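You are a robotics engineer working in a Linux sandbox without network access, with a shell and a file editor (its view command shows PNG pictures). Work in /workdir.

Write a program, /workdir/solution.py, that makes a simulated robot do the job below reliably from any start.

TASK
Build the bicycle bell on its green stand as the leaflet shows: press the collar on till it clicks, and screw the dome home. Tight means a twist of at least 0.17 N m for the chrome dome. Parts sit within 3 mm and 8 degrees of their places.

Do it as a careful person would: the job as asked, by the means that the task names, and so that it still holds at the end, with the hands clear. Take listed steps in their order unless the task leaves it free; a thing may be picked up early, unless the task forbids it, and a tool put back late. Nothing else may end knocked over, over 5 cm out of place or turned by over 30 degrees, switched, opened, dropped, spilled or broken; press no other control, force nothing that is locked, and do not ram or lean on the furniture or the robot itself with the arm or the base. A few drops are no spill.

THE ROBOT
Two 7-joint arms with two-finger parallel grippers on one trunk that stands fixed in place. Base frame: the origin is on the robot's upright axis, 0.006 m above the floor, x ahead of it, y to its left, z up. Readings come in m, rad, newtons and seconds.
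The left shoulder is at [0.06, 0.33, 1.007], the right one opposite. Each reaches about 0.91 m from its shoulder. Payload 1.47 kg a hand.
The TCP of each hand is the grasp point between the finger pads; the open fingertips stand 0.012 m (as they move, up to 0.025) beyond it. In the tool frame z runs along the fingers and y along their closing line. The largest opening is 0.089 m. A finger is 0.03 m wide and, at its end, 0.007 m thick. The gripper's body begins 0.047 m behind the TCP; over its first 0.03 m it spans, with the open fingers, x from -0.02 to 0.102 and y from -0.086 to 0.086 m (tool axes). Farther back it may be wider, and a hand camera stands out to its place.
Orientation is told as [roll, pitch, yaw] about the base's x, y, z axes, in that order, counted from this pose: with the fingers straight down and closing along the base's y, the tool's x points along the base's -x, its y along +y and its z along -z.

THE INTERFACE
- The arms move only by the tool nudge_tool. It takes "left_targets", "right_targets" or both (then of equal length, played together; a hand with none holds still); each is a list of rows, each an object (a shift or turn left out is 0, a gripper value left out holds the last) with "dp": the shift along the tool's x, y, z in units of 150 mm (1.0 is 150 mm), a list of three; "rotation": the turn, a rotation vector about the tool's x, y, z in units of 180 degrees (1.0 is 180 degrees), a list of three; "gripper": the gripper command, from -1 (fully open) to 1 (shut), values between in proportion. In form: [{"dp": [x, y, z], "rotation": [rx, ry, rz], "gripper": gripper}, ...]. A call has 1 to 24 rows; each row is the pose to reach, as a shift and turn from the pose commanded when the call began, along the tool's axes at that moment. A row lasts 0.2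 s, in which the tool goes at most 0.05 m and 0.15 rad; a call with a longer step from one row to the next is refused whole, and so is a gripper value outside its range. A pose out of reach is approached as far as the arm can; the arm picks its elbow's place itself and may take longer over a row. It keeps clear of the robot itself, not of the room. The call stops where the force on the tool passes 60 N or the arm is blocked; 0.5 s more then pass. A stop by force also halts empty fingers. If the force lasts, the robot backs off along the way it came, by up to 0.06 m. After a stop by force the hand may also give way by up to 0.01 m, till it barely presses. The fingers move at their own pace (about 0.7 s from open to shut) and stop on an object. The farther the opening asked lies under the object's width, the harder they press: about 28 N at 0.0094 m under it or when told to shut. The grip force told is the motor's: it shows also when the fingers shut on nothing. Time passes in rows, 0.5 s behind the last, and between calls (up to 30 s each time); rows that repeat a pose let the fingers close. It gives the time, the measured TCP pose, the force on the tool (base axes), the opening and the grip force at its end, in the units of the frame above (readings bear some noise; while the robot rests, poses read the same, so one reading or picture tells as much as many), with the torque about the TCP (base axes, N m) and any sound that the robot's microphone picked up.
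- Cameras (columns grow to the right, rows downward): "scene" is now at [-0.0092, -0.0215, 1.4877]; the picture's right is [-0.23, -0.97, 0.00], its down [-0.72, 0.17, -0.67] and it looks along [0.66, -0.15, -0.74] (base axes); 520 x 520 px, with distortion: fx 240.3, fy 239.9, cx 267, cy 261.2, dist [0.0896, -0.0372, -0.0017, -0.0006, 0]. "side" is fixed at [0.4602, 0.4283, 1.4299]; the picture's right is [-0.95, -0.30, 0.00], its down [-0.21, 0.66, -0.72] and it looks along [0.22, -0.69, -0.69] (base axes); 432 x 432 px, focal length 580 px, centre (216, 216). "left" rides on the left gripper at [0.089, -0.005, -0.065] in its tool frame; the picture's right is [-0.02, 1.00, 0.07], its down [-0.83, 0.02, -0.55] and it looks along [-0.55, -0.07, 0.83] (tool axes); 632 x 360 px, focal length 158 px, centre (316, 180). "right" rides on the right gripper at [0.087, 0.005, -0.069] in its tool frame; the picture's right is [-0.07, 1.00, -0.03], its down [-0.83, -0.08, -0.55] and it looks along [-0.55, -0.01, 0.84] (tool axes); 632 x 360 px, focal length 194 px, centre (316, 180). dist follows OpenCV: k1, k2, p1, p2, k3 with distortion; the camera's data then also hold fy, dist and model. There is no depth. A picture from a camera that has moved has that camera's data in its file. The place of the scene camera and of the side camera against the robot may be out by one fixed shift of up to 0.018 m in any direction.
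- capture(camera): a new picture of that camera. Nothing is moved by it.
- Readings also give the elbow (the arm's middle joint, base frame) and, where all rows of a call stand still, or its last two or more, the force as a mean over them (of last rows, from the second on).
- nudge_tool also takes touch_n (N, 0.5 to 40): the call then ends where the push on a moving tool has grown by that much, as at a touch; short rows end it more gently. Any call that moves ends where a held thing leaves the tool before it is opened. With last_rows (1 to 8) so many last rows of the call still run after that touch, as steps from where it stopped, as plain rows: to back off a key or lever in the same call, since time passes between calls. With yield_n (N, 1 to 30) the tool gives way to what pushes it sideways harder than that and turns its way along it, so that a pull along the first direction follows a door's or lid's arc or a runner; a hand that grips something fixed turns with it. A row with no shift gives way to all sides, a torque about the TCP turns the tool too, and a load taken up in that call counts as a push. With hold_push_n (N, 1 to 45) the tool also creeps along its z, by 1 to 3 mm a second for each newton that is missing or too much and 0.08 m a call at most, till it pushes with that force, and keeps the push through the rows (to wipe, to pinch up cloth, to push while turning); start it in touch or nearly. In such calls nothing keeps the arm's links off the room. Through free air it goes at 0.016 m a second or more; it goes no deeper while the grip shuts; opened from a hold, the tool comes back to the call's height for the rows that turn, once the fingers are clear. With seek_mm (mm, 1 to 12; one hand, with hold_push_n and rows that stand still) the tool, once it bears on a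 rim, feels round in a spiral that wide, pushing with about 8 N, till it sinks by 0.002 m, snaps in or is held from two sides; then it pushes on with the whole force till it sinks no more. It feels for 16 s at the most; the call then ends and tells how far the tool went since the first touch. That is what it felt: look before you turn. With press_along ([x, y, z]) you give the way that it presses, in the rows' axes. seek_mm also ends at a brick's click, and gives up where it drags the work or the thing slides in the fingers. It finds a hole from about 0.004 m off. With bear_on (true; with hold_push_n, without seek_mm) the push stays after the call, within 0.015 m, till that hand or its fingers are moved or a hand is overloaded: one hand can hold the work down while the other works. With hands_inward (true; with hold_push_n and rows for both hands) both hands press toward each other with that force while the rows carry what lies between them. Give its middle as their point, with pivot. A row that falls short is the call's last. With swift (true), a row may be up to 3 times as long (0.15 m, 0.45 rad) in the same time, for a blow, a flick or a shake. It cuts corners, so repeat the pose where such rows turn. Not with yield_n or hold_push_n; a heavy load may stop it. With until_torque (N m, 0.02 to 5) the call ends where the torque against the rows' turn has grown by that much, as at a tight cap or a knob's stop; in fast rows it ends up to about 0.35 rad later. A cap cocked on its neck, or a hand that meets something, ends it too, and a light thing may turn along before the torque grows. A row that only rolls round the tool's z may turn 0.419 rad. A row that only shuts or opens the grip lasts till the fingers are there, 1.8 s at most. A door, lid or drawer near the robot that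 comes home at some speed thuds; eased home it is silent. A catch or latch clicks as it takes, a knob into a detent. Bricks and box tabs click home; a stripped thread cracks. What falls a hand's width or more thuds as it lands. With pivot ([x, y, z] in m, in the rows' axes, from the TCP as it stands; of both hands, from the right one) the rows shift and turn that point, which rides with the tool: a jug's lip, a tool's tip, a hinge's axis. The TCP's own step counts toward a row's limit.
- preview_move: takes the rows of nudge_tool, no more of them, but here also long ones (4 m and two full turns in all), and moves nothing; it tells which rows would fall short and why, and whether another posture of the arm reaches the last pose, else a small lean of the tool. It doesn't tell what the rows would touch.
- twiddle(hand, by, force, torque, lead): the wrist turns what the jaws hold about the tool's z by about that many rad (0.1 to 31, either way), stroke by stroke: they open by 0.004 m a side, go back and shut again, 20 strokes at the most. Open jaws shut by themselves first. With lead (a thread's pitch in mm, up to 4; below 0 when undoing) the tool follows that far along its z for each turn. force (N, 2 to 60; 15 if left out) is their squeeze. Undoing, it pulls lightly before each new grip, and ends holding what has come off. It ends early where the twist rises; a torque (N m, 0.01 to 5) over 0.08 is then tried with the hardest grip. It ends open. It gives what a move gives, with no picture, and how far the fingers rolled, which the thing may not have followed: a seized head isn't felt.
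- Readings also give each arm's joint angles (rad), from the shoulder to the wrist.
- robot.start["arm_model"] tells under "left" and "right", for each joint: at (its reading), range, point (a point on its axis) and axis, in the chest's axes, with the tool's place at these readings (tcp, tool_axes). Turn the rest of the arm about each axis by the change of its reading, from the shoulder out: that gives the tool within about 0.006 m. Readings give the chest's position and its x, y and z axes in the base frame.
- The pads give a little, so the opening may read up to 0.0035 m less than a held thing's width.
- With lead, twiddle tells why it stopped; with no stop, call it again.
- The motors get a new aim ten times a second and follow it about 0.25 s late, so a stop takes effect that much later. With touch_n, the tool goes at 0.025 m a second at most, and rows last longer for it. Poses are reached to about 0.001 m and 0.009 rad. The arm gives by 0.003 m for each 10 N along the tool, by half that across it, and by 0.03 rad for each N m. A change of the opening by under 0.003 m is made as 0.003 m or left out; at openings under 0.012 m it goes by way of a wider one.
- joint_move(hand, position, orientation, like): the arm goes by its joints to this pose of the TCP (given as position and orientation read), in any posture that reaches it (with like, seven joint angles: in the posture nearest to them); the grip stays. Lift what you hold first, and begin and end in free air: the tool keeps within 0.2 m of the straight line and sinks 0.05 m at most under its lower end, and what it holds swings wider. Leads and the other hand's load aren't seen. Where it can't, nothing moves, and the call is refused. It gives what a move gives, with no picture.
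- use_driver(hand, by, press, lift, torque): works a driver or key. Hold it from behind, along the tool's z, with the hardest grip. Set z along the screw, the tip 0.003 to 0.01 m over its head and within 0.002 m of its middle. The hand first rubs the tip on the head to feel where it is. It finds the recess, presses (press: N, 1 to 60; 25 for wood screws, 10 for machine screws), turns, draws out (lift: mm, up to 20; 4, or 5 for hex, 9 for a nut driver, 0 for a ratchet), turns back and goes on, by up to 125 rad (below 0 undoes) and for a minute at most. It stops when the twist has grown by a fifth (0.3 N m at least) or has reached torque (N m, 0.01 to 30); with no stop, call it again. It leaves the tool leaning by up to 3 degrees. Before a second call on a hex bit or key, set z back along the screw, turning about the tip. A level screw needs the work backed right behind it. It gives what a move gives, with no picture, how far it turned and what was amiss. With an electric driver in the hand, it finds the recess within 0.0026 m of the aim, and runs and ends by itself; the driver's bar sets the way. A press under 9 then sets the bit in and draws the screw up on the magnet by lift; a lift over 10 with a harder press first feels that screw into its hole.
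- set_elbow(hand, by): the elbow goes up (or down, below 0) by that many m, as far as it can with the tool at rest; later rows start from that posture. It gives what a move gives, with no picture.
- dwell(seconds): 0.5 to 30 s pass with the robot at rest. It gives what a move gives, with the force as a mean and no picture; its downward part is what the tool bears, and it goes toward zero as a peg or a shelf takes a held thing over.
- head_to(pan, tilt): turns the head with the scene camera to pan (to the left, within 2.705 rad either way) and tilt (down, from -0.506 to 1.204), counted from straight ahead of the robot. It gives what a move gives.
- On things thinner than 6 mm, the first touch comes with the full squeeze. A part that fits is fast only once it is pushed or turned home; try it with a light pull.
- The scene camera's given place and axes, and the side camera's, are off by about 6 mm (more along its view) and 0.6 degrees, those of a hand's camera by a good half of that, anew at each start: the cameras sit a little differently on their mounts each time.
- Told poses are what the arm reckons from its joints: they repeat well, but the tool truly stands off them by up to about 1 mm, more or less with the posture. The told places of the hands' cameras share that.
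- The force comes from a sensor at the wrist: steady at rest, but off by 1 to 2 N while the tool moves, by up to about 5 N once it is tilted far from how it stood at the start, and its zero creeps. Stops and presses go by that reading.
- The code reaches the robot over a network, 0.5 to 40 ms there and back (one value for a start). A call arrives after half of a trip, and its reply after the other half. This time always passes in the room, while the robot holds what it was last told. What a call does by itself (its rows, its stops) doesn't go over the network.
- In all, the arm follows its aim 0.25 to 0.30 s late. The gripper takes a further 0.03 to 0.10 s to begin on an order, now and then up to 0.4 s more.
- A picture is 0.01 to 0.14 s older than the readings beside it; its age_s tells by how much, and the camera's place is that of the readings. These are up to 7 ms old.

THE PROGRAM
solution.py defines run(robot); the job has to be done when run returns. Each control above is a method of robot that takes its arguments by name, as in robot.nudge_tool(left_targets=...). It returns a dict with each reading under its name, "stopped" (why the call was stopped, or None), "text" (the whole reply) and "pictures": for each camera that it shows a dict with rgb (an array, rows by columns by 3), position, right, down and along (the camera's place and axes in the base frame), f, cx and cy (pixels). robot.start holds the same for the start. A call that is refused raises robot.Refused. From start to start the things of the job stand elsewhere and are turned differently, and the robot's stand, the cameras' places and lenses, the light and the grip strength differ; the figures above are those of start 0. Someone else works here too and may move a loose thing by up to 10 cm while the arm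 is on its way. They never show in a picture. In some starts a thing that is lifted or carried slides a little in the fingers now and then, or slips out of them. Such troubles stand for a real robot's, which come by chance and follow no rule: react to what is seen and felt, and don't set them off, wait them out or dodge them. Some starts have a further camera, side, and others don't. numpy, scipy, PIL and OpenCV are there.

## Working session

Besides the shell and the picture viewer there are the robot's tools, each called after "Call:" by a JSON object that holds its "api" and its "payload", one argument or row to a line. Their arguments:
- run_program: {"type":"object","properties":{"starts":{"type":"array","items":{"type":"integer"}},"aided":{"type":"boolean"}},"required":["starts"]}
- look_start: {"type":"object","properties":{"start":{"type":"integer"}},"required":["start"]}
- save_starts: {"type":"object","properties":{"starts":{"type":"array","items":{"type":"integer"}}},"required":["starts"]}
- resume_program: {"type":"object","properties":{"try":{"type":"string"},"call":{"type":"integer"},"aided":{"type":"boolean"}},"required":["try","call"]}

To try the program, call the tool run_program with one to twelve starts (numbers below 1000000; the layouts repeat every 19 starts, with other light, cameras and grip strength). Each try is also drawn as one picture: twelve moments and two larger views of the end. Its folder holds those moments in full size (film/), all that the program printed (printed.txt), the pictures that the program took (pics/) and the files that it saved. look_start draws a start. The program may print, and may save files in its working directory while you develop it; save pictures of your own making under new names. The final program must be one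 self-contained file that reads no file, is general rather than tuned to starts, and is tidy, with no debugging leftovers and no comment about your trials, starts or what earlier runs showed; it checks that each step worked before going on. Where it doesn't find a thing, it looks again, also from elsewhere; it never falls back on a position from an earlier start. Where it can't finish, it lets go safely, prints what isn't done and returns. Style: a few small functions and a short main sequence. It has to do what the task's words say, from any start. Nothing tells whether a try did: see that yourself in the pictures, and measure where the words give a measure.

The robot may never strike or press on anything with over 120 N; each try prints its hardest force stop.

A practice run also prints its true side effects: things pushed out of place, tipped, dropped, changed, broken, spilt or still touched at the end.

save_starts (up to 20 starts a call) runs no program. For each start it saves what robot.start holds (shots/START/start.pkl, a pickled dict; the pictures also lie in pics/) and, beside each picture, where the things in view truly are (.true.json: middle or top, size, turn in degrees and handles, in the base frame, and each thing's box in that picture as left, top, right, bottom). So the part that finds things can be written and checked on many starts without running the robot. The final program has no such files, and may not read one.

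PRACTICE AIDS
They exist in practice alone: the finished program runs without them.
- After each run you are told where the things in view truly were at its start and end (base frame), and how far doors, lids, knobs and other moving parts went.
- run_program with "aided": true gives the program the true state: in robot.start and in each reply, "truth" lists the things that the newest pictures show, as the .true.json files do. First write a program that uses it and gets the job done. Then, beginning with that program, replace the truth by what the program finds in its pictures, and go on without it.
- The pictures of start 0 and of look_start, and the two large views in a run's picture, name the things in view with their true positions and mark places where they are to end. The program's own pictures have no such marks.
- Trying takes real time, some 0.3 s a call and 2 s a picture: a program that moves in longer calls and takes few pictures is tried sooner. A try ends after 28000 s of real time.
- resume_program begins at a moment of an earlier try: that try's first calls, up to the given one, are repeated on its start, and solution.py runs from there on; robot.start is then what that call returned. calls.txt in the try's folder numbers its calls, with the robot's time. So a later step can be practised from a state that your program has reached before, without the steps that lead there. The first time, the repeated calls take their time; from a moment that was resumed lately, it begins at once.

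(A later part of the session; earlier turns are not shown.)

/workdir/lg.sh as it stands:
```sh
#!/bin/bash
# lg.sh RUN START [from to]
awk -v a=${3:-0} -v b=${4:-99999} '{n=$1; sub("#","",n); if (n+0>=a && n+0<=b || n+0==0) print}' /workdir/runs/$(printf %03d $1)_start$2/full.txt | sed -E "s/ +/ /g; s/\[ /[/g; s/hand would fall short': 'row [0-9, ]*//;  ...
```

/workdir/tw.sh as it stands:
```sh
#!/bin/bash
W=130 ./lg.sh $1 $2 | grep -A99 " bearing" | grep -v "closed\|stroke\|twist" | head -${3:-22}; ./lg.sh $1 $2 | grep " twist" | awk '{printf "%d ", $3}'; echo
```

Call:
{"api": "run_program", "payload": {
  "starts": [105,106,107,108,109,110,111,112,113,114,115,120]
}}

```text
start 105: the program ran to its end; ended at 1542 s after 769 calls; force stops 0; side effects: none; picture: runs/066_start105/film.png
truly, at the start (base frame, m): thumb lever middle [0.511, -0.299, 0.766], turned -88.0 degrees; lever spring middle [0.696, -0.096, 0.766], turned -93.0 degrees; cog middle [0.617, -0.076, 0.766], turned 33.0 degrees; spinner middle [0.527, -0.205, 0.766], turned -51.0 degrees; striker ring middle [0.567, -0.252, 0.766], turned -111.0 degrees; striker ring middle [0.554, -0.304, 0.766], turned -114.0 degrees; collar middle [0.645, -0.271, 0.765], turned -104.0 degrees; chrome dome middle [0.6, -0.401, 0.767], turned -31.0 degrees; black lock nut middle [0.635, 0.136, 0.763], turned -104.0 degrees; bell base middle [0.635, -0.175, 0.803], turned -104.0 degrees; hub cone middle [0.694, 0.121, 0.764], turned -104.0 degrees; bicycle bell board middle [0.631, -0.174, 0.755], turned -104.0 degrees; snap ring middle [0.703, 0.198, 0.764], turned -104.0 degrees; driver middle [0.767, 0.113, 0.765], turned -104.0 degrees
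truly, at the end (base frame, m): thumb lever middle [0.614, -0.161, 0.833], turned -106.0 degrees; lever spring middle [0.615, -0.169, 0.828], turned -149.0 degrees; cog middle [0.63, -0.191, 0.827], turned 13.0 degrees; spinner middle [0.634, -0.177, 0.833], turned -105.0 degrees; striker ring middle [0.629, -0.196, 0.839], turned -85.0 degrees; striker ring middle [0.638, -0.16, 0.839], turned -115.0 degrees; collar middle [0.634, -0.177, 0.841], turned -104.0 degrees; chrome dome middle [0.634, -0.177, 0.842], turned 106.0 degrees; lock washer middle [0.639, 0.193, 0.764], turned -104.0 degrees; black lock nut middle [0.635, 0.136, 0.763], turned -104.0 degrees; hub cone middle [0.694, 0.121, 0.764], turned -104.0 degrees; snap ring middle [0.703, 0.198, 0.764], turned -104.0 degrees; hub sprocket middle [0.708, 0.291, 0.763], turned -104.0 degrees; driver middle [0.767, 0.113, 0.765], turned -104.0 degrees; ball cage middle [0.79, 0.193, 0.765], turned -104.0 degrees; ball ring middle [0.809, 0.278, 0.761], turned -104.0 degrees
Trouble: the spinner slipped out of the fingers
Trouble: the ring slipped out of the fingers
The bell is built.

start 106: the program ran to its end; ended at 1678 s after 844 calls; force stops 0; side effects: none; picture: runs/066_start106/film.png
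truly, at the start (base frame, m): thumb lever middle [0.647, 0.007, 0.766], turned 45.0 degrees; lever spring middle [0.746, -0.077, 0.765], turned -98.0 degrees; cog middle [0.669, -0.066, 0.765], turned 43.0 degrees; spinner middle [0.666, 0.09, 0.753], turned -126.0 degrees; striker ring middle [0.639, -0.238, 0.765], turned 102.0 degrees; striker ring middle [0.631, -0.289, 0.765], turned 98.0 degrees; collar middle [0.715, -0.249, 0.765], turned -98.0 degrees; chrome dome middle [0.712, -0.429, 0.754], turned -19.0 degrees; bell base middle [0.696, -0.158, 0.801], turned -98.0 degrees; bicycle bell board middle [0.692, -0.157, 0.755], turned -98.0 degrees; black lock nut middle [0.666, 0.159, 0.763], turned -98.0 degrees
truly, at the end (base frame, m): thumb lever middle [0.676, -0.146, 0.829], turned -99.0 degrees; lever spring middle [0.68, -0.154, 0.825], turned -116.0 degrees; cog middle [0.696, -0.173, 0.824], turned 19.0 degrees; spinner middle [0.698, -0.158, 0.829], turned -97.0 degrees; striker ring middle [0.696, -0.176, 0.835], turned 72.0 degrees; striker ring middle [0.7, -0.142, 0.835], turned 159.0 degrees; collar middle [0.697, -0.159, 0.837], turned -135.0 degrees; chrome dome middle [0.697, -0.159, 0.838], turned -151.0 degrees; lock washer middle [0.665, 0.214, 0.764], turned -98.0 degrees; black lock nut middle [0.666, 0.159, 0.763], turned -98.0 degrees; hub cone middle [0.725, 0.15, 0.764], turned -98.0 degrees; snap ring middle [0.727, 0.225, 0.764], turned -98.0 degrees; hub sprocket middle [0.722, 0.316, 0.763], turned -98.0 degrees; driver middle [0.797, 0.149, 0.765], turned -98.0 degrees; ball cage middle [0.812, 0.229, 0.757], turned -98.0 degrees; ball ring middle [0.821, 0.313, 0.76], turned -98.0 degrees
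Trouble: the jaws closed to 4 mm on a part of 12 mm
Trouble: the ring slipped out of the fingers
The bell is built.

start 107: the program ran to its end; ended at 1408 s after 708 calls; force stops 0; side effects: none; picture: runs/066_start107/film.png
truly, at the start (base frame, m): thumb lever middle [0.511, 0.084, 0.748], turned -107.0 degrees; lever spring middle [0.663, -0.002, 0.754], turned -177.0 degrees; cog middle [0.61, -0.006, 0.76], turned -20.0 degrees; spinner middle [0.552, -0.23, 0.748], turned 84.0 degrees; striker ring middle [0.625, -0.169, 0.76], turned 101.0 degrees; striker ring middle [0.631, -0.216, 0.76], turned -81.0 degrees; collar middle [0.682, -0.16, 0.754], turned 152.0 degrees; chrome dome middle [0.618, -0.324, 0.755], turned -138.0 degrees; black lock nut middle [0.543, 0.213, 0.759], turned -84.0 degrees; lock washer middle [0.527, 0.268, 0.76], turned -84.0 degrees; hub cone middle [0.604, 0.22, 0.761], turned -84.0 degrees; snap ring middle [0.586, 0.295, 0.76], turned -84.0 degrees; driver middle [0.676, 0.238, 0.762], turned -84.0 degrees; hub sprocket middle [0.558, 0.385, 0.76], turned -84.0 degrees; bell base middle [0.657, -0.083, 0.793], turned -83.0 degrees; ball cage middle [0.67, 0.321, 0.76], turned -84.0 degrees
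truly, at the end (base frame, m): thumb lever middle [0.637, -0.075, 0.82], turned -83.0 degrees; lever spring middle [0.642, -0.081, 0.815], turned -160.0 degrees; cog middle [0.661, -0.094, 0.814], turned -27.0 degrees; spinner middle [0.659, -0.081, 0.819], turned 96.0 degrees; striker ring middle [0.657, -0.066, 0.825], turned 99.0 degrees; striker ring middle [0.66, -0.097, 0.825], turned -83.0 degrees; collar middle [0.659, -0.081, 0.827], turned 160.0 degrees; chrome dome middle [0.659, -0.081, 0.827], turned 115.0 degrees; lock washer middle [0.527, 0.268, 0.76], turned -84.0 degrees; black lock nut middle [0.543, 0.213, 0.759], turned -84.0 degrees; hub cone middle [0.604, 0.22, 0.761], turned -84.0 degrees; snap ring middle [0.586, 0.295, 0.76], turned -84.0 degrees; hub sprocket middle [0.558, 0.385, 0.76], turned -84.0 degrees; driver middle [0.676, 0.238, 0.762], turned -84.0 degrees; ball cage middle [0.67, 0.321, 0.76], turned -84.0 degrees; ball ring middle [0.657, 0.408, 0.757], turned -84.0 degrees
The bell is built.

start 108: the program ran to its end; ended at 1319 s after 656 calls; force stops 0; side effects: none; picture: runs/066_start108/film.png
truly, at the start (base frame, m): thumb lever middle [0.614, 0.009, 0.769], turned 115.0 degrees; lever spring middle [0.692, -0.13, 0.769], turned -101.0 degrees; cog middle [0.618, -0.115, 0.769], turned -155.0 degrees; spinner middle [0.566, -0.095, 0.769], turned 177.0 degrees; striker ring middle [0.58, -0.281, 0.769], turned -115.0 degrees; striker ring middle [0.57, -0.33, 0.769], turned -93.0 degrees; collar middle [0.654, -0.296, 0.768], turned -101.0 degrees; chrome dome middle [0.664, -0.342, 0.77], turned 81.0 degrees; black lock nut middle [0.615, 0.123, 0.766], turned -97.0 degrees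; lock washer middle [0.613, 0.177, 0.767], turned -97.0 degrees; hub cone middle [0.673, 0.116, 0.768], turned -97.0 degrees; snap ring middle [0.672, 0.188, 0.767], turned -97.0 degrees; bell base middle [0.639, -0.206, 0.803], turned -101.0 degrees; bicycle bell board middle [0.636, -0.206, 0.759], turned -101.0 degrees
truly, at the end (base frame, m): thumb lever middle [0.617, -0.194, 0.831], turned -105.0 degrees; lever spring middle [0.619, -0.202, 0.827], turned -92.0 degrees; cog middle [0.633, -0.222, 0.826], turned -175.0 degrees; spinner middle [0.636, -0.209, 0.831], turned 77.0 degrees; striker ring middle [0.641, -0.192, 0.837], turned -105.0 degrees; striker ring middle [0.633, -0.224, 0.837], turned -97.0 degrees; collar middle [0.636, -0.209, 0.839], turned -138.0 degrees; chrome dome middle [0.636, -0.209, 0.839], turned -100.0 degrees; black lock nut middle [0.615, 0.123, 0.766], turned -97.0 degrees; lock washer middle [0.613, 0.177, 0.767], turned -97.0 degrees; hub cone middle [0.673, 0.116, 0.768], turned -97.0 degrees; snap ring middle [0.672, 0.188, 0.767], turned -97.0 degrees; hub sprocket middle [0.667, 0.277, 0.767], turned -97.0 degrees; driver middle [0.743, 0.116, 0.769], turned -97.0 degrees; ball cage middle [0.755, 0.194, 0.768], turned -97.0 degrees; ball ring middle [0.763, 0.276, 0.764], turned -97.0 degrees
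Trouble: it found no way there; nothing moved
The bell is built.

start 109: the program ran to its end; ended at 1902 s after 1033 calls; force stops 0; side effects: none; picture: runs/066_start109/film.png
truly, at the start (base frame, m): thumb lever middle [0.687, 0.083, 0.756], turned -114.0 degrees; lever spring middle [0.673, -0.049, 0.755], turned 4.0 degrees; cog middle [0.593, -0.043, 0.755], turned -177.0 degrees; spinner middle [0.659, 0.019, 0.756], turned 46.0 degrees; striker ring middle [0.576, -0.225, 0.755], turned 82.0 degrees; striker ring middle [0.573, -0.279, 0.755], turned 70.0 degrees; collar middle [0.656, -0.23, 0.755], turned -94.0 degrees; chrome dome middle [0.562, -0.383, 0.753], turned 15.0 degrees; bell base middle [0.629, -0.137, 0.792], turned -94.0 degrees; bicycle bell board middle [0.625, -0.137, 0.745], turned -94.0 degrees; black lock nut middle [0.571, 0.169, 0.752], turned -94.0 degrees; lock washer middle [0.564, 0.225, 0.753], turned -94.0 degrees; leaflet middle [0.842, -0.146, 0.863], turned -93.0 degrees; hub cone middle [0.632, 0.165, 0.754], turned -94.0 degrees; snap ring middle [0.627, 0.241, 0.753], turned -94.0 degrees
truly, at the end (base frame, m): thumb lever middle [0.609, -0.126, 0.822], turned -94.0 degrees; lever spring middle [0.612, -0.134, 0.818], turned 13.0 degrees; cog middle [0.631, -0.152, 0.816], turned 173.0 degrees; spinner middle [0.632, -0.137, 0.822], turned 87.0 degrees; striker ring middle [0.633, -0.119, 0.828], turned 83.0 degrees; striker ring middle [0.632, -0.155, 0.828], turned 54.0 degrees; collar middle [0.632, -0.137, 0.831], turned -96.0 degrees; chrome dome middle [0.632, -0.137, 0.831], turned 163.0 degrees; lock washer middle [0.564, 0.225, 0.753], turned -94.0 degrees; black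 lock nut middle [0.571, 0.169, 0.752], turned -94.0 degrees; hub cone middle [0.632, 0.165, 0.754], turned -94.0 degrees; snap ring middle [0.627, 0.241, 0.753], turned -94.0 degrees; hub sprocket middle [0.615, 0.334, 0.753], turned -94.0 degrees; driver middle [0.705, 0.17, 0.755], turned -94.0 degrees; ball cage middle [0.714, 0.253, 0.754], turned -94.0 degrees; ball ring middle [0.716, 0.34, 0.75], turned -94.0 degrees
Trouble: no way is free for the right hand
The bell is built.

start 110: the program ran to its end; ended at 1299 s after 656 calls; force stops 0; side effects: none; picture: runs/066_start110/film.png
truly, at the start (base frame, m): thumb lever middle [0.61, -0.115, 0.758], turned 144.0 degrees; lever spring middle [0.748, -0.07, 0.757], turned -94.0 degrees; cog middle [0.669, -0.064, 0.757], turned 84.0 degrees; spinner middle [0.693, -0.303, 0.757], turned 100.0 degrees; striker ring middle [0.65, -0.242, 0.757], turned 100.0 degrees; striker ring middle [0.647, -0.295, 0.757], turned -84.0 degrees; chrome dome middle [0.723, -0.374, 0.758], turned -88.0 degrees; black lock nut middle [0.651, 0.157, 0.754], turned -94.0 degrees; bell base middle [0.703, -0.156, 0.793], turned -94.0 degrees; bicycle bell board middle [0.699, -0.156, 0.746], turned -94.0 degrees
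truly, at the end (base frame, m): thumb lever middle [0.683, -0.144, 0.823], turned -99.0 degrees; lever spring middle [0.686, -0.152, 0.818], turned -107.0 degrees; cog middle [0.704, -0.17, 0.817], turned 68.0 degrees; spinner middle [0.705, -0.156, 0.823], turned 86.0 degrees; striker ring middle [0.707, -0.139, 0.829], turned 101.0 degrees; striker ring middle [0.704, -0.175, 0.829], turned -129.0 degrees; collar middle [0.705, -0.156, 0.831], turned -94.0 degrees; chrome dome middle [0.705, -0.156, 0.831], turned 86.0 degrees; lock washer middle [0.646, 0.213, 0.755], turned -94.0 degrees; black lock nut middle [0.651, 0.157, 0.754], turned -94.0 degrees; hub cone middle [0.711, 0.153, 0.755], turned -94.0 degrees; snap ring middle [0.707, 0.227, 0.755], turned -94.0 degrees; hub sprocket middle [0.696, 0.318, 0.754], turned -94.0 degrees; driver middle [0.783, 0.157, 0.756], turned -94.0 degrees; ball cage middle [0.792, 0.237, 0.756], turned -94.0 degrees; ball ring middle [0.795, 0.322, 0.752], turned -94.0 degrees
The bell is built.

start 111: the program ran to its end; ended at 1510 s after 761 calls; force stops 0; side effects: none; picture: runs/066_start111/film.png
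truly, at the start (base frame, m): thumb lever middle [0.606, -0.084, 0.748], turned -51.0 degrees; lever spring middle [0.741, -0.024, 0.758], turned -90.0 degrees; cog middle [0.665, -0.024, 0.758], turned 90.0 degrees; spinner middle [0.729, 0.108, 0.758], turned 110.0 degrees; striker ring middle [0.659, -0.197, 0.757], turned -81.0 degrees; striker ring middle [0.659, -0.247, 0.757], turned 99.0 degrees; collar middle [0.735, -0.197, 0.757], turned -90.0 degrees; chrome dome middle [0.655, -0.33, 0.759], turned 1.0 degrees; black lock nut middle [0.629, 0.197, 0.756], turned -90.0 degrees; hub cone middle [0.689, 0.197, 0.757], turned -90.0 degrees
truly, at the end (base frame, m): thumb lever middle [0.683, -0.103, 0.821], turned -91.0 degrees; lever spring middle [0.688, -0.11, 0.816], turned -121.0 degrees; cog middle [0.705, -0.126, 0.815], turned 86.0 degrees; spinner middle [0.706, -0.113, 0.821], turned 88.0 degrees; striker ring middle [0.706, -0.095, 0.826], turned -84.0 degrees; striker ring middle [0.705, -0.13, 0.826], turned 95.0 degrees; collar middle [0.705, -0.112, 0.829], turned -91.0 degrees; chrome dome middle [0.705, -0.112, 0.829], turned -150.0 degrees; black lock nut middle [0.629, 0.197, 0.756], turned -90.0 degrees; hub cone middle [0.689, 0.197, 0.757], turned -90.0 degrees; snap ring middle [0.679, 0.271, 0.756], turned -90.0 degrees; hub sprocket middle [0.662, 0.361, 0.756], turned -90.0 degrees; driver middle [0.76, 0.206, 0.758], turned -90.0 degrees; ball cage middle [0.763, 0.288, 0.757], turned -90.0 degrees; ball ring middle [0.761, 0.373, 0.753], turned -90.0 degrees; axle stand middle [0.73, 0.473, 0.809], turned -90.0 degrees
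Trouble: the dome bears too soon
The bell is built.

start 112: the program ran to its end; ended at 2613 s after 1378 calls; force stops 0; side effects: none; picture: runs/066_start112/film.png
truly, at the start (base frame, m): thumb lever middle [0.551, -0.139, 0.755], turned 172.0 degrees; lever spring middle [0.676, -0.001, 0.754], turned 122.0 degrees; cog middle [0.605, -0.002, 0.754], turned -99.0 degrees; spinner middle [0.641, 0.152, 0.739], turned 174.0 degrees; chrome dome middle [0.659, -0.313, 0.75], turned -142.0 degrees; black lock nut middle [0.566, 0.214, 0.754], turned -89.0 degrees; lock washer middle [0.555, 0.27, 0.755], turned -89.0 degrees; bell base middle [0.643, -0.082, 0.787], turned -89.0 degrees; hub cone middle [0.627, 0.215, 0.755], turned -89.0 degrees
truly, at the end (base frame, m): thumb lever middle [0.624, -0.072, 0.813], turned -94.0 degrees; lever spring middle [0.628, -0.079, 0.809], turned 97.0 degrees; cog middle [0.644, -0.095, 0.808], turned -101.0 degrees; spinner middle [0.645, -0.082, 0.813], turned -95.0 degrees; chrome dome middle [0.645, -0.082, 0.821], turned 144.0 degrees; lock washer middle [0.555, 0.27, 0.755], turned -89.0 degrees; black lock nut middle [0.566, 0.214, 0.754], turned -89.0 degrees; hub cone middle [0.627, 0.215, 0.755], turned -89.0 degrees; snap ring middle [0.616, 0.291, 0.755], turned -89.0 degrees; hub sprocket middle [0.596, 0.382, 0.754], turned -89.0 degrees; driver middle [0.699, 0.227, 0.756], turned -89.0 degrees; ball cage middle [0.701, 0.309, 0.748], turned -89.0 degrees; ball ring middle [0.696, 0.396, 0.752], turned -89.0 degrees; axle stand middle [0.663, 0.498, 0.809], turned -89.0 degrees; hub gear board middle [0.633, 0.493, 0.746], turned -89.0 degrees
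Trouble: the dome does not go down its pin
Trouble: the dome bears too soon
The bell is built.

start 113: the program ran to its end; ended at 1371 s after 680 calls; force stops 0; side effects: none; picture: runs/066_start113/film.png
truly, at the start (base frame, m): thumb lever middle [0.642, 0.073, 0.77], turned -108.0 degrees; lever spring middle [0.713, -0.048, 0.77], turned 57.0 degrees; cog middle [0.641, -0.042, 0.77], turned 92.0 degrees; spinner middle [0.564, 0.091, 0.758], turned -119.0 degrees; striker ring middle [0.622, -0.205, 0.77], turned 78.0 degrees; striker ring middle [0.618, -0.253, 0.77], turned -92.0 degrees; collar middle [0.696, -0.226, 0.764], turned -86.0 degrees; chrome dome middle [0.675, -0.393, 0.759], turned 3.0 degrees; black lock nut middle [0.605, 0.184, 0.768], turned -91.0 degrees; lock washer middle [0.596, 0.238, 0.769], turned -91.0 degrees; bell base middle [0.671, -0.127, 0.803], turned -95.0 degrees; bicycle bell board middle [0.667, -0.127, 0.76], turned -95.0 degrees; hub cone middle [0.663, 0.183, 0.77], turned -91.0 degrees; snap ring middle [0.655, 0.255, 0.769], turned -91.0 degrees
truly, at the end (base frame, m): thumb lever middle [0.653, -0.116, 0.83], turned -96.0 degrees; lever spring middle [0.656, -0.123, 0.826], turned 53.0 degrees; cog middle [0.671, -0.14, 0.825], turned 70.0 degrees; spinner middle [0.673, -0.127, 0.83], turned -94.0 degrees; striker ring middle [0.671, -0.143, 0.835], turned 85.0 degrees; striker ring middle [0.674, -0.111, 0.835], turned -124.0 degrees; collar middle [0.673, -0.127, 0.837], turned -96.0 degrees; chrome dome middle [0.673, -0.127, 0.838], turned -53.0 degrees; black lock nut middle [0.605, 0.184, 0.768], turned -91.0 degrees; hub cone middle [0.663, 0.183, 0.77], turned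 -91.0 degrees; snap ring middle [0.655, 0.255, 0.769], turned -91.0 degrees; hub sprocket middle [0.64, 0.343, 0.769], turned -91.0 degrees; driver middle [0.733, 0.191, 0.771], turned -91.0 degrees; ball cage middle [0.737, 0.27, 0.77], turned -91.0 degrees; ball ring middle [0.736, 0.353, 0.766], turned -91.0 degrees; axle stand middle [0.708, 0.451, 0.821], turned -91.0 degrees
The bell is built.

start 114: the program ran to its end; ended at 1456 s after 719 calls; force stops 0; side effects: none; picture: runs/066_start114/film.png
truly, at the start (base frame, m): thumb lever middle [0.591, -0.018, 0.758], turned 111.0 degrees; lever spring middle [0.734, -0.034, 0.758], turned -95.0 degrees; cog middle [0.654, -0.027, 0.758], turned 144.0 degrees; spinner middle [0.64, 0.067, 0.758], turned -164.0 degrees; striker ring middle [0.632, -0.208, 0.758], turned -77.0 degrees; striker ring middle [0.627, -0.261, 0.758], turned 83.0 degrees; collar middle [0.712, -0.215, 0.757], turned -95.0 degrees; chrome dome middle [0.56, -0.324, 0.755], turned -153.0 degrees; black lock nut middle [0.641, 0.195, 0.754], turned -95.0 degrees; lock washer middle [0.637, 0.25, 0.755], turned -95.0 degrees; hub cone middle [0.7, 0.19, 0.756], turned -95.0 degrees; bell base middle [0.687, -0.121, 0.795], turned -95.0 degrees; snap ring middle [0.697, 0.264, 0.755], turned -95.0 degrees; bicycle bell board middle [0.683, -0.121, 0.747], turned -95.0 degrees; driver middle [0.771, 0.193, 0.757], turned -95.0 degrees
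truly, at the end (base frame, m): thumb lever middle [0.667, -0.109, 0.825], turned -98.0 degrees; lever spring middle [0.669, -0.117, 0.82], turned -99.0 degrees; cog middle [0.688, -0.136, 0.819], turned 137.0 degrees; spinner middle [0.689, -0.122, 0.824], turned -96.0 degrees; striker ring middle [0.691, -0.105, 0.83], turned -77.0 degrees; striker ring middle [0.688, -0.139, 0.83], turned 82.0 degrees; chrome dome middle [0.689, -0.122, 0.833], turned -15.0 degrees; black lock nut middle [0.641, 0.195, 0.754], turned -95.0 degrees; lock washer middle [0.637, 0.25, 0.755], turned -95.0 degrees; hub cone middle [0.7, 0.19, 0.756], turned -95.0 degrees; snap ring middle [0.697, 0.264, 0.755], turned -95.0 degrees; hub sprocket middle [0.688, 0.354, 0.755], turned -95.0 degrees; driver middle [0.771, 0.193, 0.757], turned -95.0 degrees; ball cage middle [0.781, 0.272, 0.748], turned -95.0 degrees; ball ring middle [0.786, 0.356, 0.752], turned -95.0 degrees; axle stand middle [0.765, 0.458, 0.807], turned -95.0 degrees
Trouble: the lever slipped out of the fingers
The bell is built.

start 115: the program ran to its end; ended at 1335 s after 665 calls; force stops 0; side effects: none; picture: runs/066_start115/film.png
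truly, at the start (base frame, m): thumb lever middle [0.592, 0.035, 0.761], turned -60.0 degrees; cog middle [0.664, 0.061, 0.764], turned 42.0 degrees; spinner middle [0.579, -0.052, 0.752], turned -103.0 degrees; chrome dome middle [0.675, -0.268, 0.759], turned 90.0 degrees; black lock nut middle [0.643, 0.298, 0.762], turned -93.0 degrees; lock washer middle [0.637, 0.351, 0.763], turned -93.0 degrees; bell base middle [0.697, -0.024, 0.798], turned -93.0 degrees; hub cone middle [0.701, 0.294, 0.763], turned -93.0 degrees; bicycle bell board middle [0.694, -0.024, 0.754], turned -93.0 degrees; snap ring middle [0.696, 0.366, 0.763], turned -93.0 degrees
truly, at the end (base frame, m): thumb lever middle [0.678, -0.018, 0.826], turned -90.0 degrees; cog middle [0.7, -0.039, 0.82], turned 43.0 degrees; spinner middle [0.7, -0.026, 0.825], turned -88.0 degrees; striker ring middle [0.699, -0.009, 0.831], turned -17.0 degrees; striker ring middle [0.701, -0.042, 0.831], turned -134.0 degrees; chrome dome middle [0.7, -0.026, 0.834], turned -119.0 degrees; black lock nut middle [0.643, 0.298, 0.762], turned -93.0 degrees; lock washer middle [0.637, 0.351, 0.763], turned -93.0 degrees; hub cone middle [0.701, 0.294, 0.763], turned -93.0 degrees; snap ring middle [0.696, 0.366, 0.763], turned -93.0 degrees; hub sprocket middle [0.684, 0.453, 0.762], turned -93.0 degrees; driver middle [0.77, 0.3, 0.764], turned -93.0 degrees; ball cage middle [0.777, 0.377, 0.756], turned -93.0 degrees; ball ring middle [0.779, 0.459, 0.76], turned -93.0 degrees; axle stand middle [0.755, 0.557, 0.813], turned -93.0 degrees; hub gear board middle [0.727, 0.555, 0.755], turned -93.0 degrees
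The bell is built.

start 120: the program ran to its end; ended at 1553 s after 764 calls; force stops 0; side effects: none; picture: runs/066_start120/film.png
truly, at the start (base frame, m): thumb lever middle [0.597, -0.025, 0.746], turned -26.0 degrees; lever spring middle [0.693, 0.116, 0.754], turned -168.0 degrees; cog middle [0.624, 0.099, 0.754], turned -112.0 degrees; spinner middle [0.75, 0.079, 0.754], turned -101.0 degrees; striker ring middle [0.658, -0.059, 0.754], turned 115.0 degrees; striker ring middle [0.669, -0.105, 0.754], turned 121.0 degrees; collar middle [0.716, -0.056, 0.748], turned 91.0 degrees; chrome dome middle [0.788, -0.123, 0.755], turned 60.0 degrees; black lock nut middle [0.537, 0.322, 0.754], turned -77.0 degrees; lock washer middle [0.515, 0.375, 0.755], turned -77.0 degrees; hub cone middle [0.598, 0.336, 0.755], turned -77.0 degrees; snap ring middle [0.571, 0.408, 0.755], turned -77.0 degrees; bell base middle [0.678, 0.029, 0.786], turned -76.0 degrees; driver middle [0.667, 0.362, 0.756], turned -77.0 degrees; bicycle bell board middle [0.675, 0.028, 0.744], turned -76.0 degrees; hub sprocket middle [0.533, 0.495, 0.754], turned -77.0 degrees
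truly, at the end (base frame, m): thumb lever middle [0.658, 0.034, 0.813], turned -80.0 degrees; lever spring middle [0.663, 0.028, 0.809], turned -176.0 degrees; cog middle [0.683, 0.017, 0.808], turned -113.0 degrees; spinner middle [0.681, 0.029, 0.813], turned -76.0 degrees; striker ring middle [0.676, 0.045, 0.818], turned 116.0 degrees; striker ring middle [0.684, 0.013, 0.818], turned 120.0 degrees; collar middle [0.681, 0.029, 0.82], turned 104.0 degrees; chrome dome middle [0.681, 0.029, 0.821], turned 66.0 degrees; black lock nut middle [0.537, 0.322, 0.754], turned -77.0 degrees; lock washer middle [0.515, 0.375, 0.755], turned -77.0 degrees; hub cone middle [0.598, 0.336, 0.755], turned -77.0 degrees; snap ring middle [0.571, 0.408, 0.755], turned -77.0 degrees; hub sprocket middle [0.533, 0.495, 0.754], turned -77.0 degrees; driver middle [0.667, 0.362, 0.756], turned -77.0 degrees; ball cage middle [0.652, 0.444, 0.756], turned -77.0 degrees; ball ring middle [0.629, 0.529, 0.751], turned -77.0 degrees
Trouble: the dome bears too soon
The bell is built.
```

```bash
cd /workdir && cp -r src old/v29 && W=135 ./lg.sh 66 112 | grep "plan \|Trouble\|push\|review\|pressed\|blocked\|caught"; echo; W=135 ./lg.sh 66 109 | grep "plan \|Trouble\|push\|pressed"; W=135 ./lg.sh 66 108 | grep -B3 -A3 Trouble
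```

```text
#95 plan lever left FIT w 2.01 16.01 tilt [-0. -0.] ends 0 at [-2. -17. 59.] yaw 126 grip [0. 30. 31.] room 4
#132 review lever [0.58 0.56 0.51 0.29] [-0.16 -0.25 -0.24] 0.43 [-1.6 -17. 58.8] lean 1
#147 plan spring left FIT w 10.65 24.65 tilt [0. -0.] ends 0 at [-2. -17. 61.] yaw 88 grip [5. 0. 27.] room 2.13
#182 review spring [0.45 0.38 0.22 0.15] [0.07 -0.12 -0.38] -0.21 [-1.2 -16.6 60.5] lean 1
#195 plan cog right FIT w 16.81 30.81 tilt [-0. -0.] ends 0 at [13. -0. 59.] yaw -168 grip [5. 0. 28.] room 4
#232 review cog [0.44 0.41 0.34 0.19] [0.12 0.04 -0.13] -0.59 [13.4 0.3 58.9] lean 1
#244 plan spinner left interim w 43.34 52.34 tilt [-0. 6.] ends 84 at [-112. -17. 5.] yaw 165 grip [-9. 0. 21.] room 2.79
#275 plan spinner left interim w 43.34 57.34 tilt [48. -31.] ends 13 at [-123. -13. 4.] yaw 135 grip [-4. 0. 30.] room 1.33
#310 plan spinner right FIT w 11.21 25.21 tilt [0. -0.] ends 0 at [0. -0. 59.] yaw -180 grip [0. 0. 34.] room 4
#335 blocked [0.23 -0.06 13.13] [-0.1 0.4 0.5]
#349 review spinner [0.61 0.56 0.5 0.24 0.15 0.12 0.1 0.08 0.08 0.07] [0.41 0.09 -0.58] 0.03 [0.9 0.2 58.5] lean 1
#360 plan ring right FIT w 12.52 26.52 tilt [-0. 0.] ends 1 at [-16. 0. 72.] yaw 0 grip [0. 0. 25.] room 2.1
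#393 review ring [0.49 0.44 0.32] [-0.05 -0.08 0.08] -0.09 [-15.5 0.2 71.9] lean 0
#404 plan ring right FIT w 12.52 26.52 tilt [-0. 0.] ends 1 at [16. 0. 72.] yaw 0 grip [0. 0. 25.] room 1.87
#437 review ring [0.42 0.31 0.27] [-0.86 0.19 -0.81] -0.04 [15.8 0.5 71.4] lean 1
#449 plan collar right FIT w 11.21 16.21 tilt [0. -0.] ends 0 at [-0. 0. 73.] yaw 0 grip [-5. -0. 27.] room 1.07
#483 review collar [0.48 0.45 0.25 0.22 0.13] [-0. 0. 0.86] 0.25 [0.4 0. 73.4] lean 0
#493 pressed 10 False [-0.04 0.2 0.46] 8.0 [-1.7 -0.5 10.8]
#507 review collar [0.44 0.4 0.26 0.2 0.15] [0.08 0.04 0.16] 0.4 [0.5 0.3 72.7] lean 0
#517 plan dome right interim w 55.12 69.12 tilt [-7. 6.] ends 2 at [140. 14. 1.] yaw 105 grip [-1. 0. 22.] room 4
#547 plan dome right FIT w 55.12 69.12 tilt [0. -0.] ends 0 at [-0. -0. 66.] yaw 83 grip [0. 0. 23.] room 1.47
#573 blocked [0.44 -0.16 6.2 ] [0.5 -2.1 4.2]
Trouble: the dome does not go down its pin
#606 plan dome right FIT w 55.12 69.12 tilt [-0. 0.] ends 0 at [0. -0. 66.] yaw -97 grip [0. -0. 23.] room 1.47
#644 review dome [0.74 0.7 0.63 0.46 0.22 0.17 0.15] [0.14 0.01 2.14] 0.08 [-1.4 -2.1 67.8] lean 0
Trouble: the dome bears too soon
#683 review dome [0.76 0.72 0.64 0.44 0.21 0.17 0.13] [0.22 -0. 1.91] -0.63 [-1.6 -2.3 67.6] lean 1
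#754 review dome [0.7 0.63 0.53 0.22 0.19 0.17 0.13] [1.19 -0.08 0.43] 2.03 [-0.6 -1.4 66.1] lean 1
 #762 preview_move {'left (row 15: the arm would meet the other arm; short by 0.018 m and 0.14 rad
#880 review dome [0.74 0.69 0.57 0.25 0.19 0.17 0.14] [0.75 -0.18 0.64] 0.55 [0.4 -0.6 66.3] lean 0
#890 review dome [0.76 0.7 0.58 0.24 0.2 0.16 0.13] [0.07 -0.14 0.49] 0.23 [0.7 -0.6 66.2] lean 1
 #896 preview_move {'left (row 15: the arm would meet the other arm; short by 0.019 m and 0.14 rad
#1013 review dome [0.75 0.68 0.54 0.24 0.19 0.18 0.15] [0.09 -0.07 0.48] -0.19 [-0.3 -0.4 66.2] lean 1
#1023 review dome [0.78 0.71 0.6 0.24 0.2 0.17 0.15] [0.08 -0.08 0.35] 0.09 [-0.3 -0.5 66. ] lean 0
#1147 review dome [0.77 0.69 0.57 0.26 0.2 0.17 0.15] [0.1 0.02 0.08] 0.9 [-0.1 0. 65.7] lean 1
#1157 review dome [0.75 0.68 0.51 0.25 0.18 0.15 0.13] [-0.07 -0.02 0.16] -0.15 [-0.1 0. 65.8] lean 0
#1286 review dome [0.79 0.71 0.57 0.26 0.2 0.16 0.15] [0.18 -0.06 0.06] 0.72 [-0.4 0.2 65.7] lean 1
#1296 review dome [0.73 0.66 0.49 0.24 0.2 0.15 0.14] [-0.07 0.09 0.01] 1.25 [-0.5 0.1 65.7] lean 1
#1366 review dome [0.68 0.6 0.47 0.23 0.2 0.16 0.14] [-0.05 0.07 -0.07] -1.23 [0.1 0.2 65.6] lean 0

#93 plan lever left FIT w 2.27 16.27 tilt [-0. -0.] ends 0 at [-2. -19. 67.] yaw -54 grip [-0. -33. 32.] room 4
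#141 plan spring right FIT w 12.04 26.04 tilt [-0. -0.] ends 0 at [-2. -19. 69.] yaw -92 grip [0. 0. 28.] room 1.94
#186 plan cog right FIT w 19.01 33.01 tilt [-0. -0.] ends 0 at [14. 0. 67.] yaw -168 grip [5. 0. 29.] room 4
#236 plan spinner right FIT w 12.68 26.68 tilt [0. -0.] ends 0 at [0. -0. 67.] yaw 180 grip [0. 0. 36.] room 1.61
#289 plan ring right FIT w 14.15 28.15 tilt [-0. -1.] ends 0 at [-18. 0. 82.] yaw 0 grip [0. -0. 25.] room 1.65
#332 plan ring right FIT w 14.15 28.15 tilt [0. 0.] ends 0 at [18. 0. 82.] yaw 180 grip [0. 0. 25.] room 1.71
#377 plan collar right FIT w 12.68 26.68 tilt [-0. 0.] ends 0 at [-0. 0. 82.] yaw 0 grip [0. 0. 28.] room 3.41
#424 pressed 45 False [-1.1 0.52 0.43] 6.4 [-0.6 0.1 44. ]
#447 plan dome right interim w 62.32 76.32 tilt [6. -12.] ends 1 at [158. -0. 0.] yaw 90 grip [1. -0. 24.] room 2.03
#477 plan dome right FIT w 62.32 76.32 tilt [-0. -0.] ends 0 at [-0. 0. 74.] yaw -97 grip [0. -0. 22.] room 1.91
Trouble: no way is free for the right hand
#513 plan dome right FIT w 62.32 76.32 tilt [-0. -0.] ends 0 at [-0. 0. 74.] yaw -97 grip [0. -0. 22.] room 1.9
#644 stand 1.0 1 [0.37 -0.18] -0.48
#644 review dome [0.68 0.6 0.44 0.23 0.19 0.17 0.14 0.13] [0.03 -0.05 -0.34] 0.14 [3.2 -3.8 68.8] lean 1
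#644 lever -0.47 0.44 True
Trouble: it found no way there; nothing moved
The bell is built.
```

```bash
cd /workdir && for s in 105 106 107 108 109 110 111 112 113 114 115 120; do echo -n "$s: "; grep -c " pressed " runs/066_start$s/full.txt | tr '\n' ' '; grep "   lever " runs/066_start$s/full.txt | tail -1 | awk '{printf "lever %s ",$3}'; ./tw.sh 66 $s 0 | awk '{printf "n=%d ",NF; for(i=NF-4;i<=NF;i++) printf "%s ",$i; print ""}'; done
```

```text
105: 1 lever -0.27 n=34 220 220 219 220 300 
106: 1 lever -0.51 n=19 108 109 109 108 329 
107: 1 lever 0.03 n=42 80 229 219 219 338 
108: 1 lever -0.47 n=35 188 220 220 220 301 
109: 1 lever -0.03 n=241 220 220 230 240 310 
110: 1 lever -4.3 n=25 149 149 229 239 369 
111: 1 lever 0.75 n=50 50 90 270 250 320 
112: 1 lever -1.72 n=340 177 138 276 239 399 
113: 1 lever 0.17 n=39 140 240 151 30 300 
114: 1 lever -2.08 n=35 209 199 209 209 309 
115: 1 lever -2.17 n=20 90 90 91 91 361 
120: 1 lever -1.03 n=27 210 100 170 209 370 
```

```bash
cd /workdir && ./tw.sh 66 112 0; ./tw.sh 66 109 0; ./tw.sh 66 111 0;./tw.sh 66 113 0; W=150 ./lg.sh 66 112 644 760 | grep "stroke\|stand"; W=150 ./lg.sh 66 112 775 800
```

```text
19 29 29 -10 19 19 29 -10 20 29 39 29 19 29 29 29 29 29 39 39 29 29 29 29 29 29 29 29 19 28 18 28 28 28 9 29 29 29 39 30 30 30 29 0 30 30 40 10 30 30 30 30 26 26 16 26 19 41 31 41 41 41 41 21 41 30 30 30 -10 20 40 30 30 31 30 30 -41 30 21 31 21 21 21 21 31 31 31 21 9 19 19 30 30 30 9 19 18 19 19 19 19 18 9 20 -20 -10 9 9 9 19 29 -20 28 29 0 9 0 -30 8 8 8 -11 29 29 18 8 19 8 39 0 -9 10 19 10 29 29 29 29 29 0 19 30 20 -9 30 30 30 30 20 30 30 30 30 30 30 20 10 -29 29 29 30 9 10 19 30 10 29 18 29 9 29 19 29 29 28 -11 37 17 27 37 18 -19 10 40 -20 0 10 20 -39 -9 -30 30 20 30 10 30 29 0 30 19 30 30 20 30 20 30 19 29 19 9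 29 0 29 9 29 19 39 29 9 30 30 19 30 30 10 9 30 30 30 20 30 -20 19 9 30 30 40 39 0 10 40 30 30 40 30 20 30 40 40 40 19 29 40 9 39 39 39 39 26 26 36 26 36 36 26 36 37 36 37 27 37 37 26 26 26 36 37 27 19 27 37 28 27 28 -22 -3 -2 27 8 -12 -13 17 17 47 36 46 46 76 76 96 96 56 97 115 136 16 156 136 165 166 176 96 111 127 99 167 186 126 -21 238 77 226 258 110 269 230 269 107 257 73 248 246 208 218 207 177 138 276 239 399 
29 19 19 19 19 19 19 29 29 29 29 29 29 19 29 19 19 19 29 29 29 29 29 20 30 20 19 20 30 29 29 19 19 20 0 10 -9 20 10 20 20 -28 -10 10 0 10 -10 20 20 -19 30 19 29 29 19 29 29 9 19 29 29 19 9 29 19 29 19 29 29 19 19 29 29 20 0 30 29 21 21 22 22 21 12 12 12 12 22 21 0 19 0 9 9 20 19 0 0 9 19 29 19 19 40 40 40 30 40 30 30 30 30 40 30 20 30 40 40 50 40 40 40 40 39 50 29 39 29 39 21 31 41 41 31 31 31 21 31 31 31 21 31 31 31 21 21 21 31 21 21 21 31 21 31 21 22 22 22 23 21 20 10 20 10 20 0 20 10 30 19 29 10 30 9 20 9 20 10 30 9 21 20 31 31 21 31 11 21 20 20 0 20 10 20 10 30 10 20 10 30 30 50 30 70 70 70 100 110 110 110 110 120 130 130 140 160 150 160 170 180 180 190 190 200 200 200 210 220 220 230 230 220 210 220 210 220 220 220 220 230 240 310 
49 60 69 79 89 80 99 99 99 108 119 119 109 139 159 129 159 159 159 169 169 179 179 189 179 189 199 179 200 200 199 189 200 190 191 191 201 261 270 250 219 140 180 10 59 50 90 270 250 320 
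-28 31 21 -9 21 1 70 60 100 90 70 100 90 119 69 30 79 58 169 169 99 159 109 188 68 89 59 9 59 150 30 160 180 170 140 240 151 30 300 
#644 stand 0.84 1 [0.58 0.06] -0.12
#653 stroke [0.17 0.15 0.59] [-1.5 -1. 3.2] 40.0 -89.78 [642.06 -80.36]
#658 stroke [0.29 0.31 -0.01] [2.6 0.3 1.3] 40.0 -89.89 [641.94 -80.32]
#663 stroke [-0.06 -0.73 -0.21] [2.2 -0.5 0.8] -40.0 -52.94 [642.69 -80.49]
#683 stand 0.88 1 [-0.23 0.23] -0.36
#702 stroke [0.47 0.62 0.29] [-1.8 -0.3 3.8] 30.0 -89.93 [641.77 -80.64]
#707 stroke [0.31 -0.14 0.19] [2.8 0.4 2. ] 20.0 -89.82 [641.82 -80.48]
#712 stroke [-0.18 -0.11 -0.11] [-3.9 -1.3 3.4] 20.0 -89.82 [642.71 -80.4 ]
#717 stroke [0.34 -0.06 0.29] [2.2 0.3 2.8] 30.0 -90.22 [641.79 -80.45]
#722 stroke [0.02 0.22 0.19] [-1.5 -1. 3.9] 20.0 -90.22 [642.51 -80.93]
#727 stroke [0.52 0.2 -0.51] [0.2 0.1 -0.2] 0.0 -90.22 [642.21 -81.11]
#732 stroke [-0.07 0.05 -0.21] [-0.3 -0.7 2.5] 30.0 -90.05 [642.7 -81.47]
#737 stroke [0.16 -0.12 0.09] [-2. -1.2 2.9] 30.0 -89.93 [642.57 -81.59]
#742 stroke [0.81 0.11 0.59] [-0.1 0.2 0.2] -30.0 -78.93 [642.42 -81.23]
#754 stand 0.74 1 [-0.11 -0.99] -0.82
Trouble: the dome does not go down its pin
Trouble: the dome bears too soon
#775 sideways [-1.9 1.6 21.6] [601.47 -127.78 781.68]
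#776 sideways [-1.8 0.7 22.5] [601.47 -127.78 781.68]
#777 bears None [0.22 -0.56 1.82] [-1.5 1.3 21.5] 0.0 [1.03 0.53 -0.79]
#778 closed 54.5 55.12 [-2.4 -0.7 0.5]
#779 twist 19.52 [-2.2 -0.5 0.6] -0.8 [-1.2 1.2 21.3] [601.3 -127.7 781.8]
#780 twist 29.45 [-2.3 -0.3 0.8] -1.72 [-1. 1.5 21.2] [601.3 -127.7 781.8]
#781 twist 29.35 [-2.3 0.1 -1. ] -2.81 [-1.3 1.5 21.3] [601.4 -127.7 781.8]
#782 twist -10.51 [-3.3 0. -1.3] -3.78 [-0.4 0.4 20.4] [601.4 -127.7 781.8]
#783 twist 19.55 [-2.9 -0.1 -1.2] -4.7 [-1.2 1.5 21.1] [601.4 -127.7 781.8]
#784 twist 19.52 [-3.2 -0.1 -1. ] -5.62 [-1.2 1.4 21.3] [601.4 -127.7 781.8]
#785 twist 29.54 [-3.2 -0.2 -0.9] -6.48 [-1.1 1.4 21.2] [601.4 -127.7 781.8]
#786 twist -10.16 [-3. -0.2 -1.1] -7.39 [-0.3 0.6 20.7] [601.4 -127.7 781.8]
#787 twist 20.17 [-3. -0.7 -1. ] -8.71 [-1.3 1.5 21.1] [601.4 -127.7 781.8]
#788 twist 29.69 [1.2 0.5 -0.9] -9.4 [-1.4 1.8 21.3] [601.4 -127.7 781.8]
#789 twist 39.48 [2.2 2.2 -1.3] -10.31 [-1.3 1.5 21.4] [601.4 -127.7 781.8]
#790 twist 29.6 [1.8 1. -1.1] -11.52 [-1.3 1.5 21.3] [601.4 -127.7 781.8]
#791 twist 19.95 [-0.3 2.7 -1. ] -12.32 [-1.2 1.6 21.1] [601.4 -127.7 781.8]
#792 twist 29.75 [1.6 2. -1.2] -13.18 [-1.4 1.6 21.3] [601.4 -127.7 781.8]
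#793 twist 29.51 [1.9 1.5 -1.1] -13.98 [-1.4 1.8 21.3] [601.4 -127.7 781.8]
#794 twist 29.83 [0.5 3. -0.9] -15.07 [-1. 1.5 21.3] [601.4 -127.7 781.8]
#795 twist 29.94 [1.8 3.1 -1.2] -16.16 [-1.4 1.3 21.4] [601.4 -127.7 781.8]
#796 twist 29.68 [2. 1.8 -1.2] -16.9 [-1.4 1.4 21.2] [601.4 -127.7 781.8]
#797 twist 39.44 [2.4 2.5 -1.2] -18.11 [-1.4 1.2 21.3] [601.4 -127.8 781.8]
#798 twist 39.43 [2.4 2.5 -1.4] -18.68 [-1.2 1.5 21.2] [601.3 -127.8 781.8]
#799 twist 29.48 [2. 2.4 -1. ] -19.88 [-1.2 1.4 21.2] [601.3 -127.8 781.8]
#800 twist 29.45 [2.2 1.5 -0.8] -20.57 [-1.2 1.2 21.2] [601.4 -127.8 781.8]
The bell is built.
```

```bash
cd /workdir && W=170 ./lg.sh 66 109 476 520; grep -n "def route" -B22 -A40 src/e_bench.py
```

```text
#476 confirm dome 0.62 [158.2 0.3 -0. ] lean 0
#477 plan dome right FIT w 62.32 76.32 tilt [-0. -0.] ends 0 at [-0. 0. 74.] yaw -97 grip [0. -0. 22.] room 1.91
#482 hover 0.66 True [-0.3 -0.08 -0. ]
#488 closed 61.2 62.32 [-0.2 -0.5 -0.1]
#489 lifted 61.2 [0.1 -0.1 -0.7]
#490 lifted 61.2 [-0.1 -0.4 -1. ]
Trouble: no way is free for the right hand
 #495 nudge_tool row 19: touch {} 
#512 confirm dome 0.63 [158.2 1. -0. ] lean 0
#513 plan dome right FIT w 62.32 76.32 tilt [-0. -0.] ends 0 at [-0. 0. 74.] yaw -97 grip [0. -0. 22.] room 1.9
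#518 hover 0.66 True [-0.13 0.13 -0. ]
The bell is built.
96-                   for leg in itertools.pairwise(stations) for pose in hand.line(*leg, 12))
97-
98-    def clear_over(self, hand, pose, height=0.0):
99-        """The lowest pose over this one that has room all round, and at least this height over the board."""
100-        lowest = max(at(pose)[2], at(self.pose)[2] + height)
101-        poses = [hand.raised(pose, z) for z in lowest + np.arange(0, 200, 5)]
102-        return next((pose for pose in poses if self.room(hand, pose) > CLEAR + 1), poses[-1])
103-
104-    def crossings(self, hand, start, end):
105-        """Ways between two clear poses. Those for a load keep it low, and beside the bell rather than over it."""
106-        way = at(end) - at(start)
107-        if hand.load and way[2] > 20:
108-            for short in (60, 85, 110):
109-                near = shift(*-way[:2] * min(1, short / (norm(way[:2]) + 1))) @ end
110-                yield [start, shift(z=-way[2]) @ near, near, end]
111-        yield [start, end]
112-        if hand.load:
113-            line = hand.line(start, end)
114-            halfway = line[len(line) // 2]
115-            for aside in (60, -60, 80):
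116-                yield [start, shift(*(apply(self.pose, (0, aside, 0)) - at(halfway))[:2]) @ halfway, end]
117-
118:    def route(self, hand, goal):
119-        """A free way: straight, or else up, across and down. None if there is none."""
120-        if not hand.load and self.passable(hand, [hand.pose, goal]):
121-            return [goal]
122-        leaving, arriving = (min(1, self.room(hand, pose) - 0.7) for pose in (hand.pose, goal))
123-        for height in (55, 70, 85, 105, 130, 160, 200, 260):
124-            start, end = (self.clear_over(hand, pose, height) for pose in (hand.pose, goal))
125-            if self.passable(hand, [hand.pose, start], leaving) and self.passable(hand, [end, goal], max(arriving, 0)):
126-                for crossing in self.crossings(hand, start, end):
127-                    if self.passable(hand, crossing):
128-                        return crossing + [goal]
129-        return None
130-
131-    def travel(self, hand, goal):
132-        if not (route := self.route(hand, goal)):
133-            raise Trouble(f"no way is free for the {hand.side} hand")
134-        hand.glide(*route, step=20 if hand.load else 30)
135-
136-    def park(self, but=None):
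137-        for hand in self.hands:
138-            if hand is not but and norm(at(hand.pose) - at(hand.home)) > 10:
139-                self.travel(hand, hand.home)
140-
141-    def move(self, hand, goal):
142-        self.park(but=hand)
143-        self.travel(hand, goal)
144-
145-    def set_jaws(self, hand, opening):
146-        """Sets empty jaws, after rising as far as they need for room."""
147-        sweep = [hand_shape(width) for width in {round(width) for width in np.linspace(opening, hand.opening, 8)}]
148-        for height in range(0, 150, 15):
149-            pose = hand.raised(hand.pose, at(hand.pose)[2] + height)
150-            if all(gap(shape, pose, self.things()) > 8 for shape in sweep):
151-                break
152-        if height:
153-            hand.glide(pose)
154-        hand.set_jaws(opening)
155-
156-    def viewpoint(self, hand, target, distance, roll, pitch=0):
157-        """The best pose with this roll from which the hand's camera sees the target, or None."""
158-        outward = turn(z=np.arctan2(*(target - hand.shoulder)[1::-1]))
```

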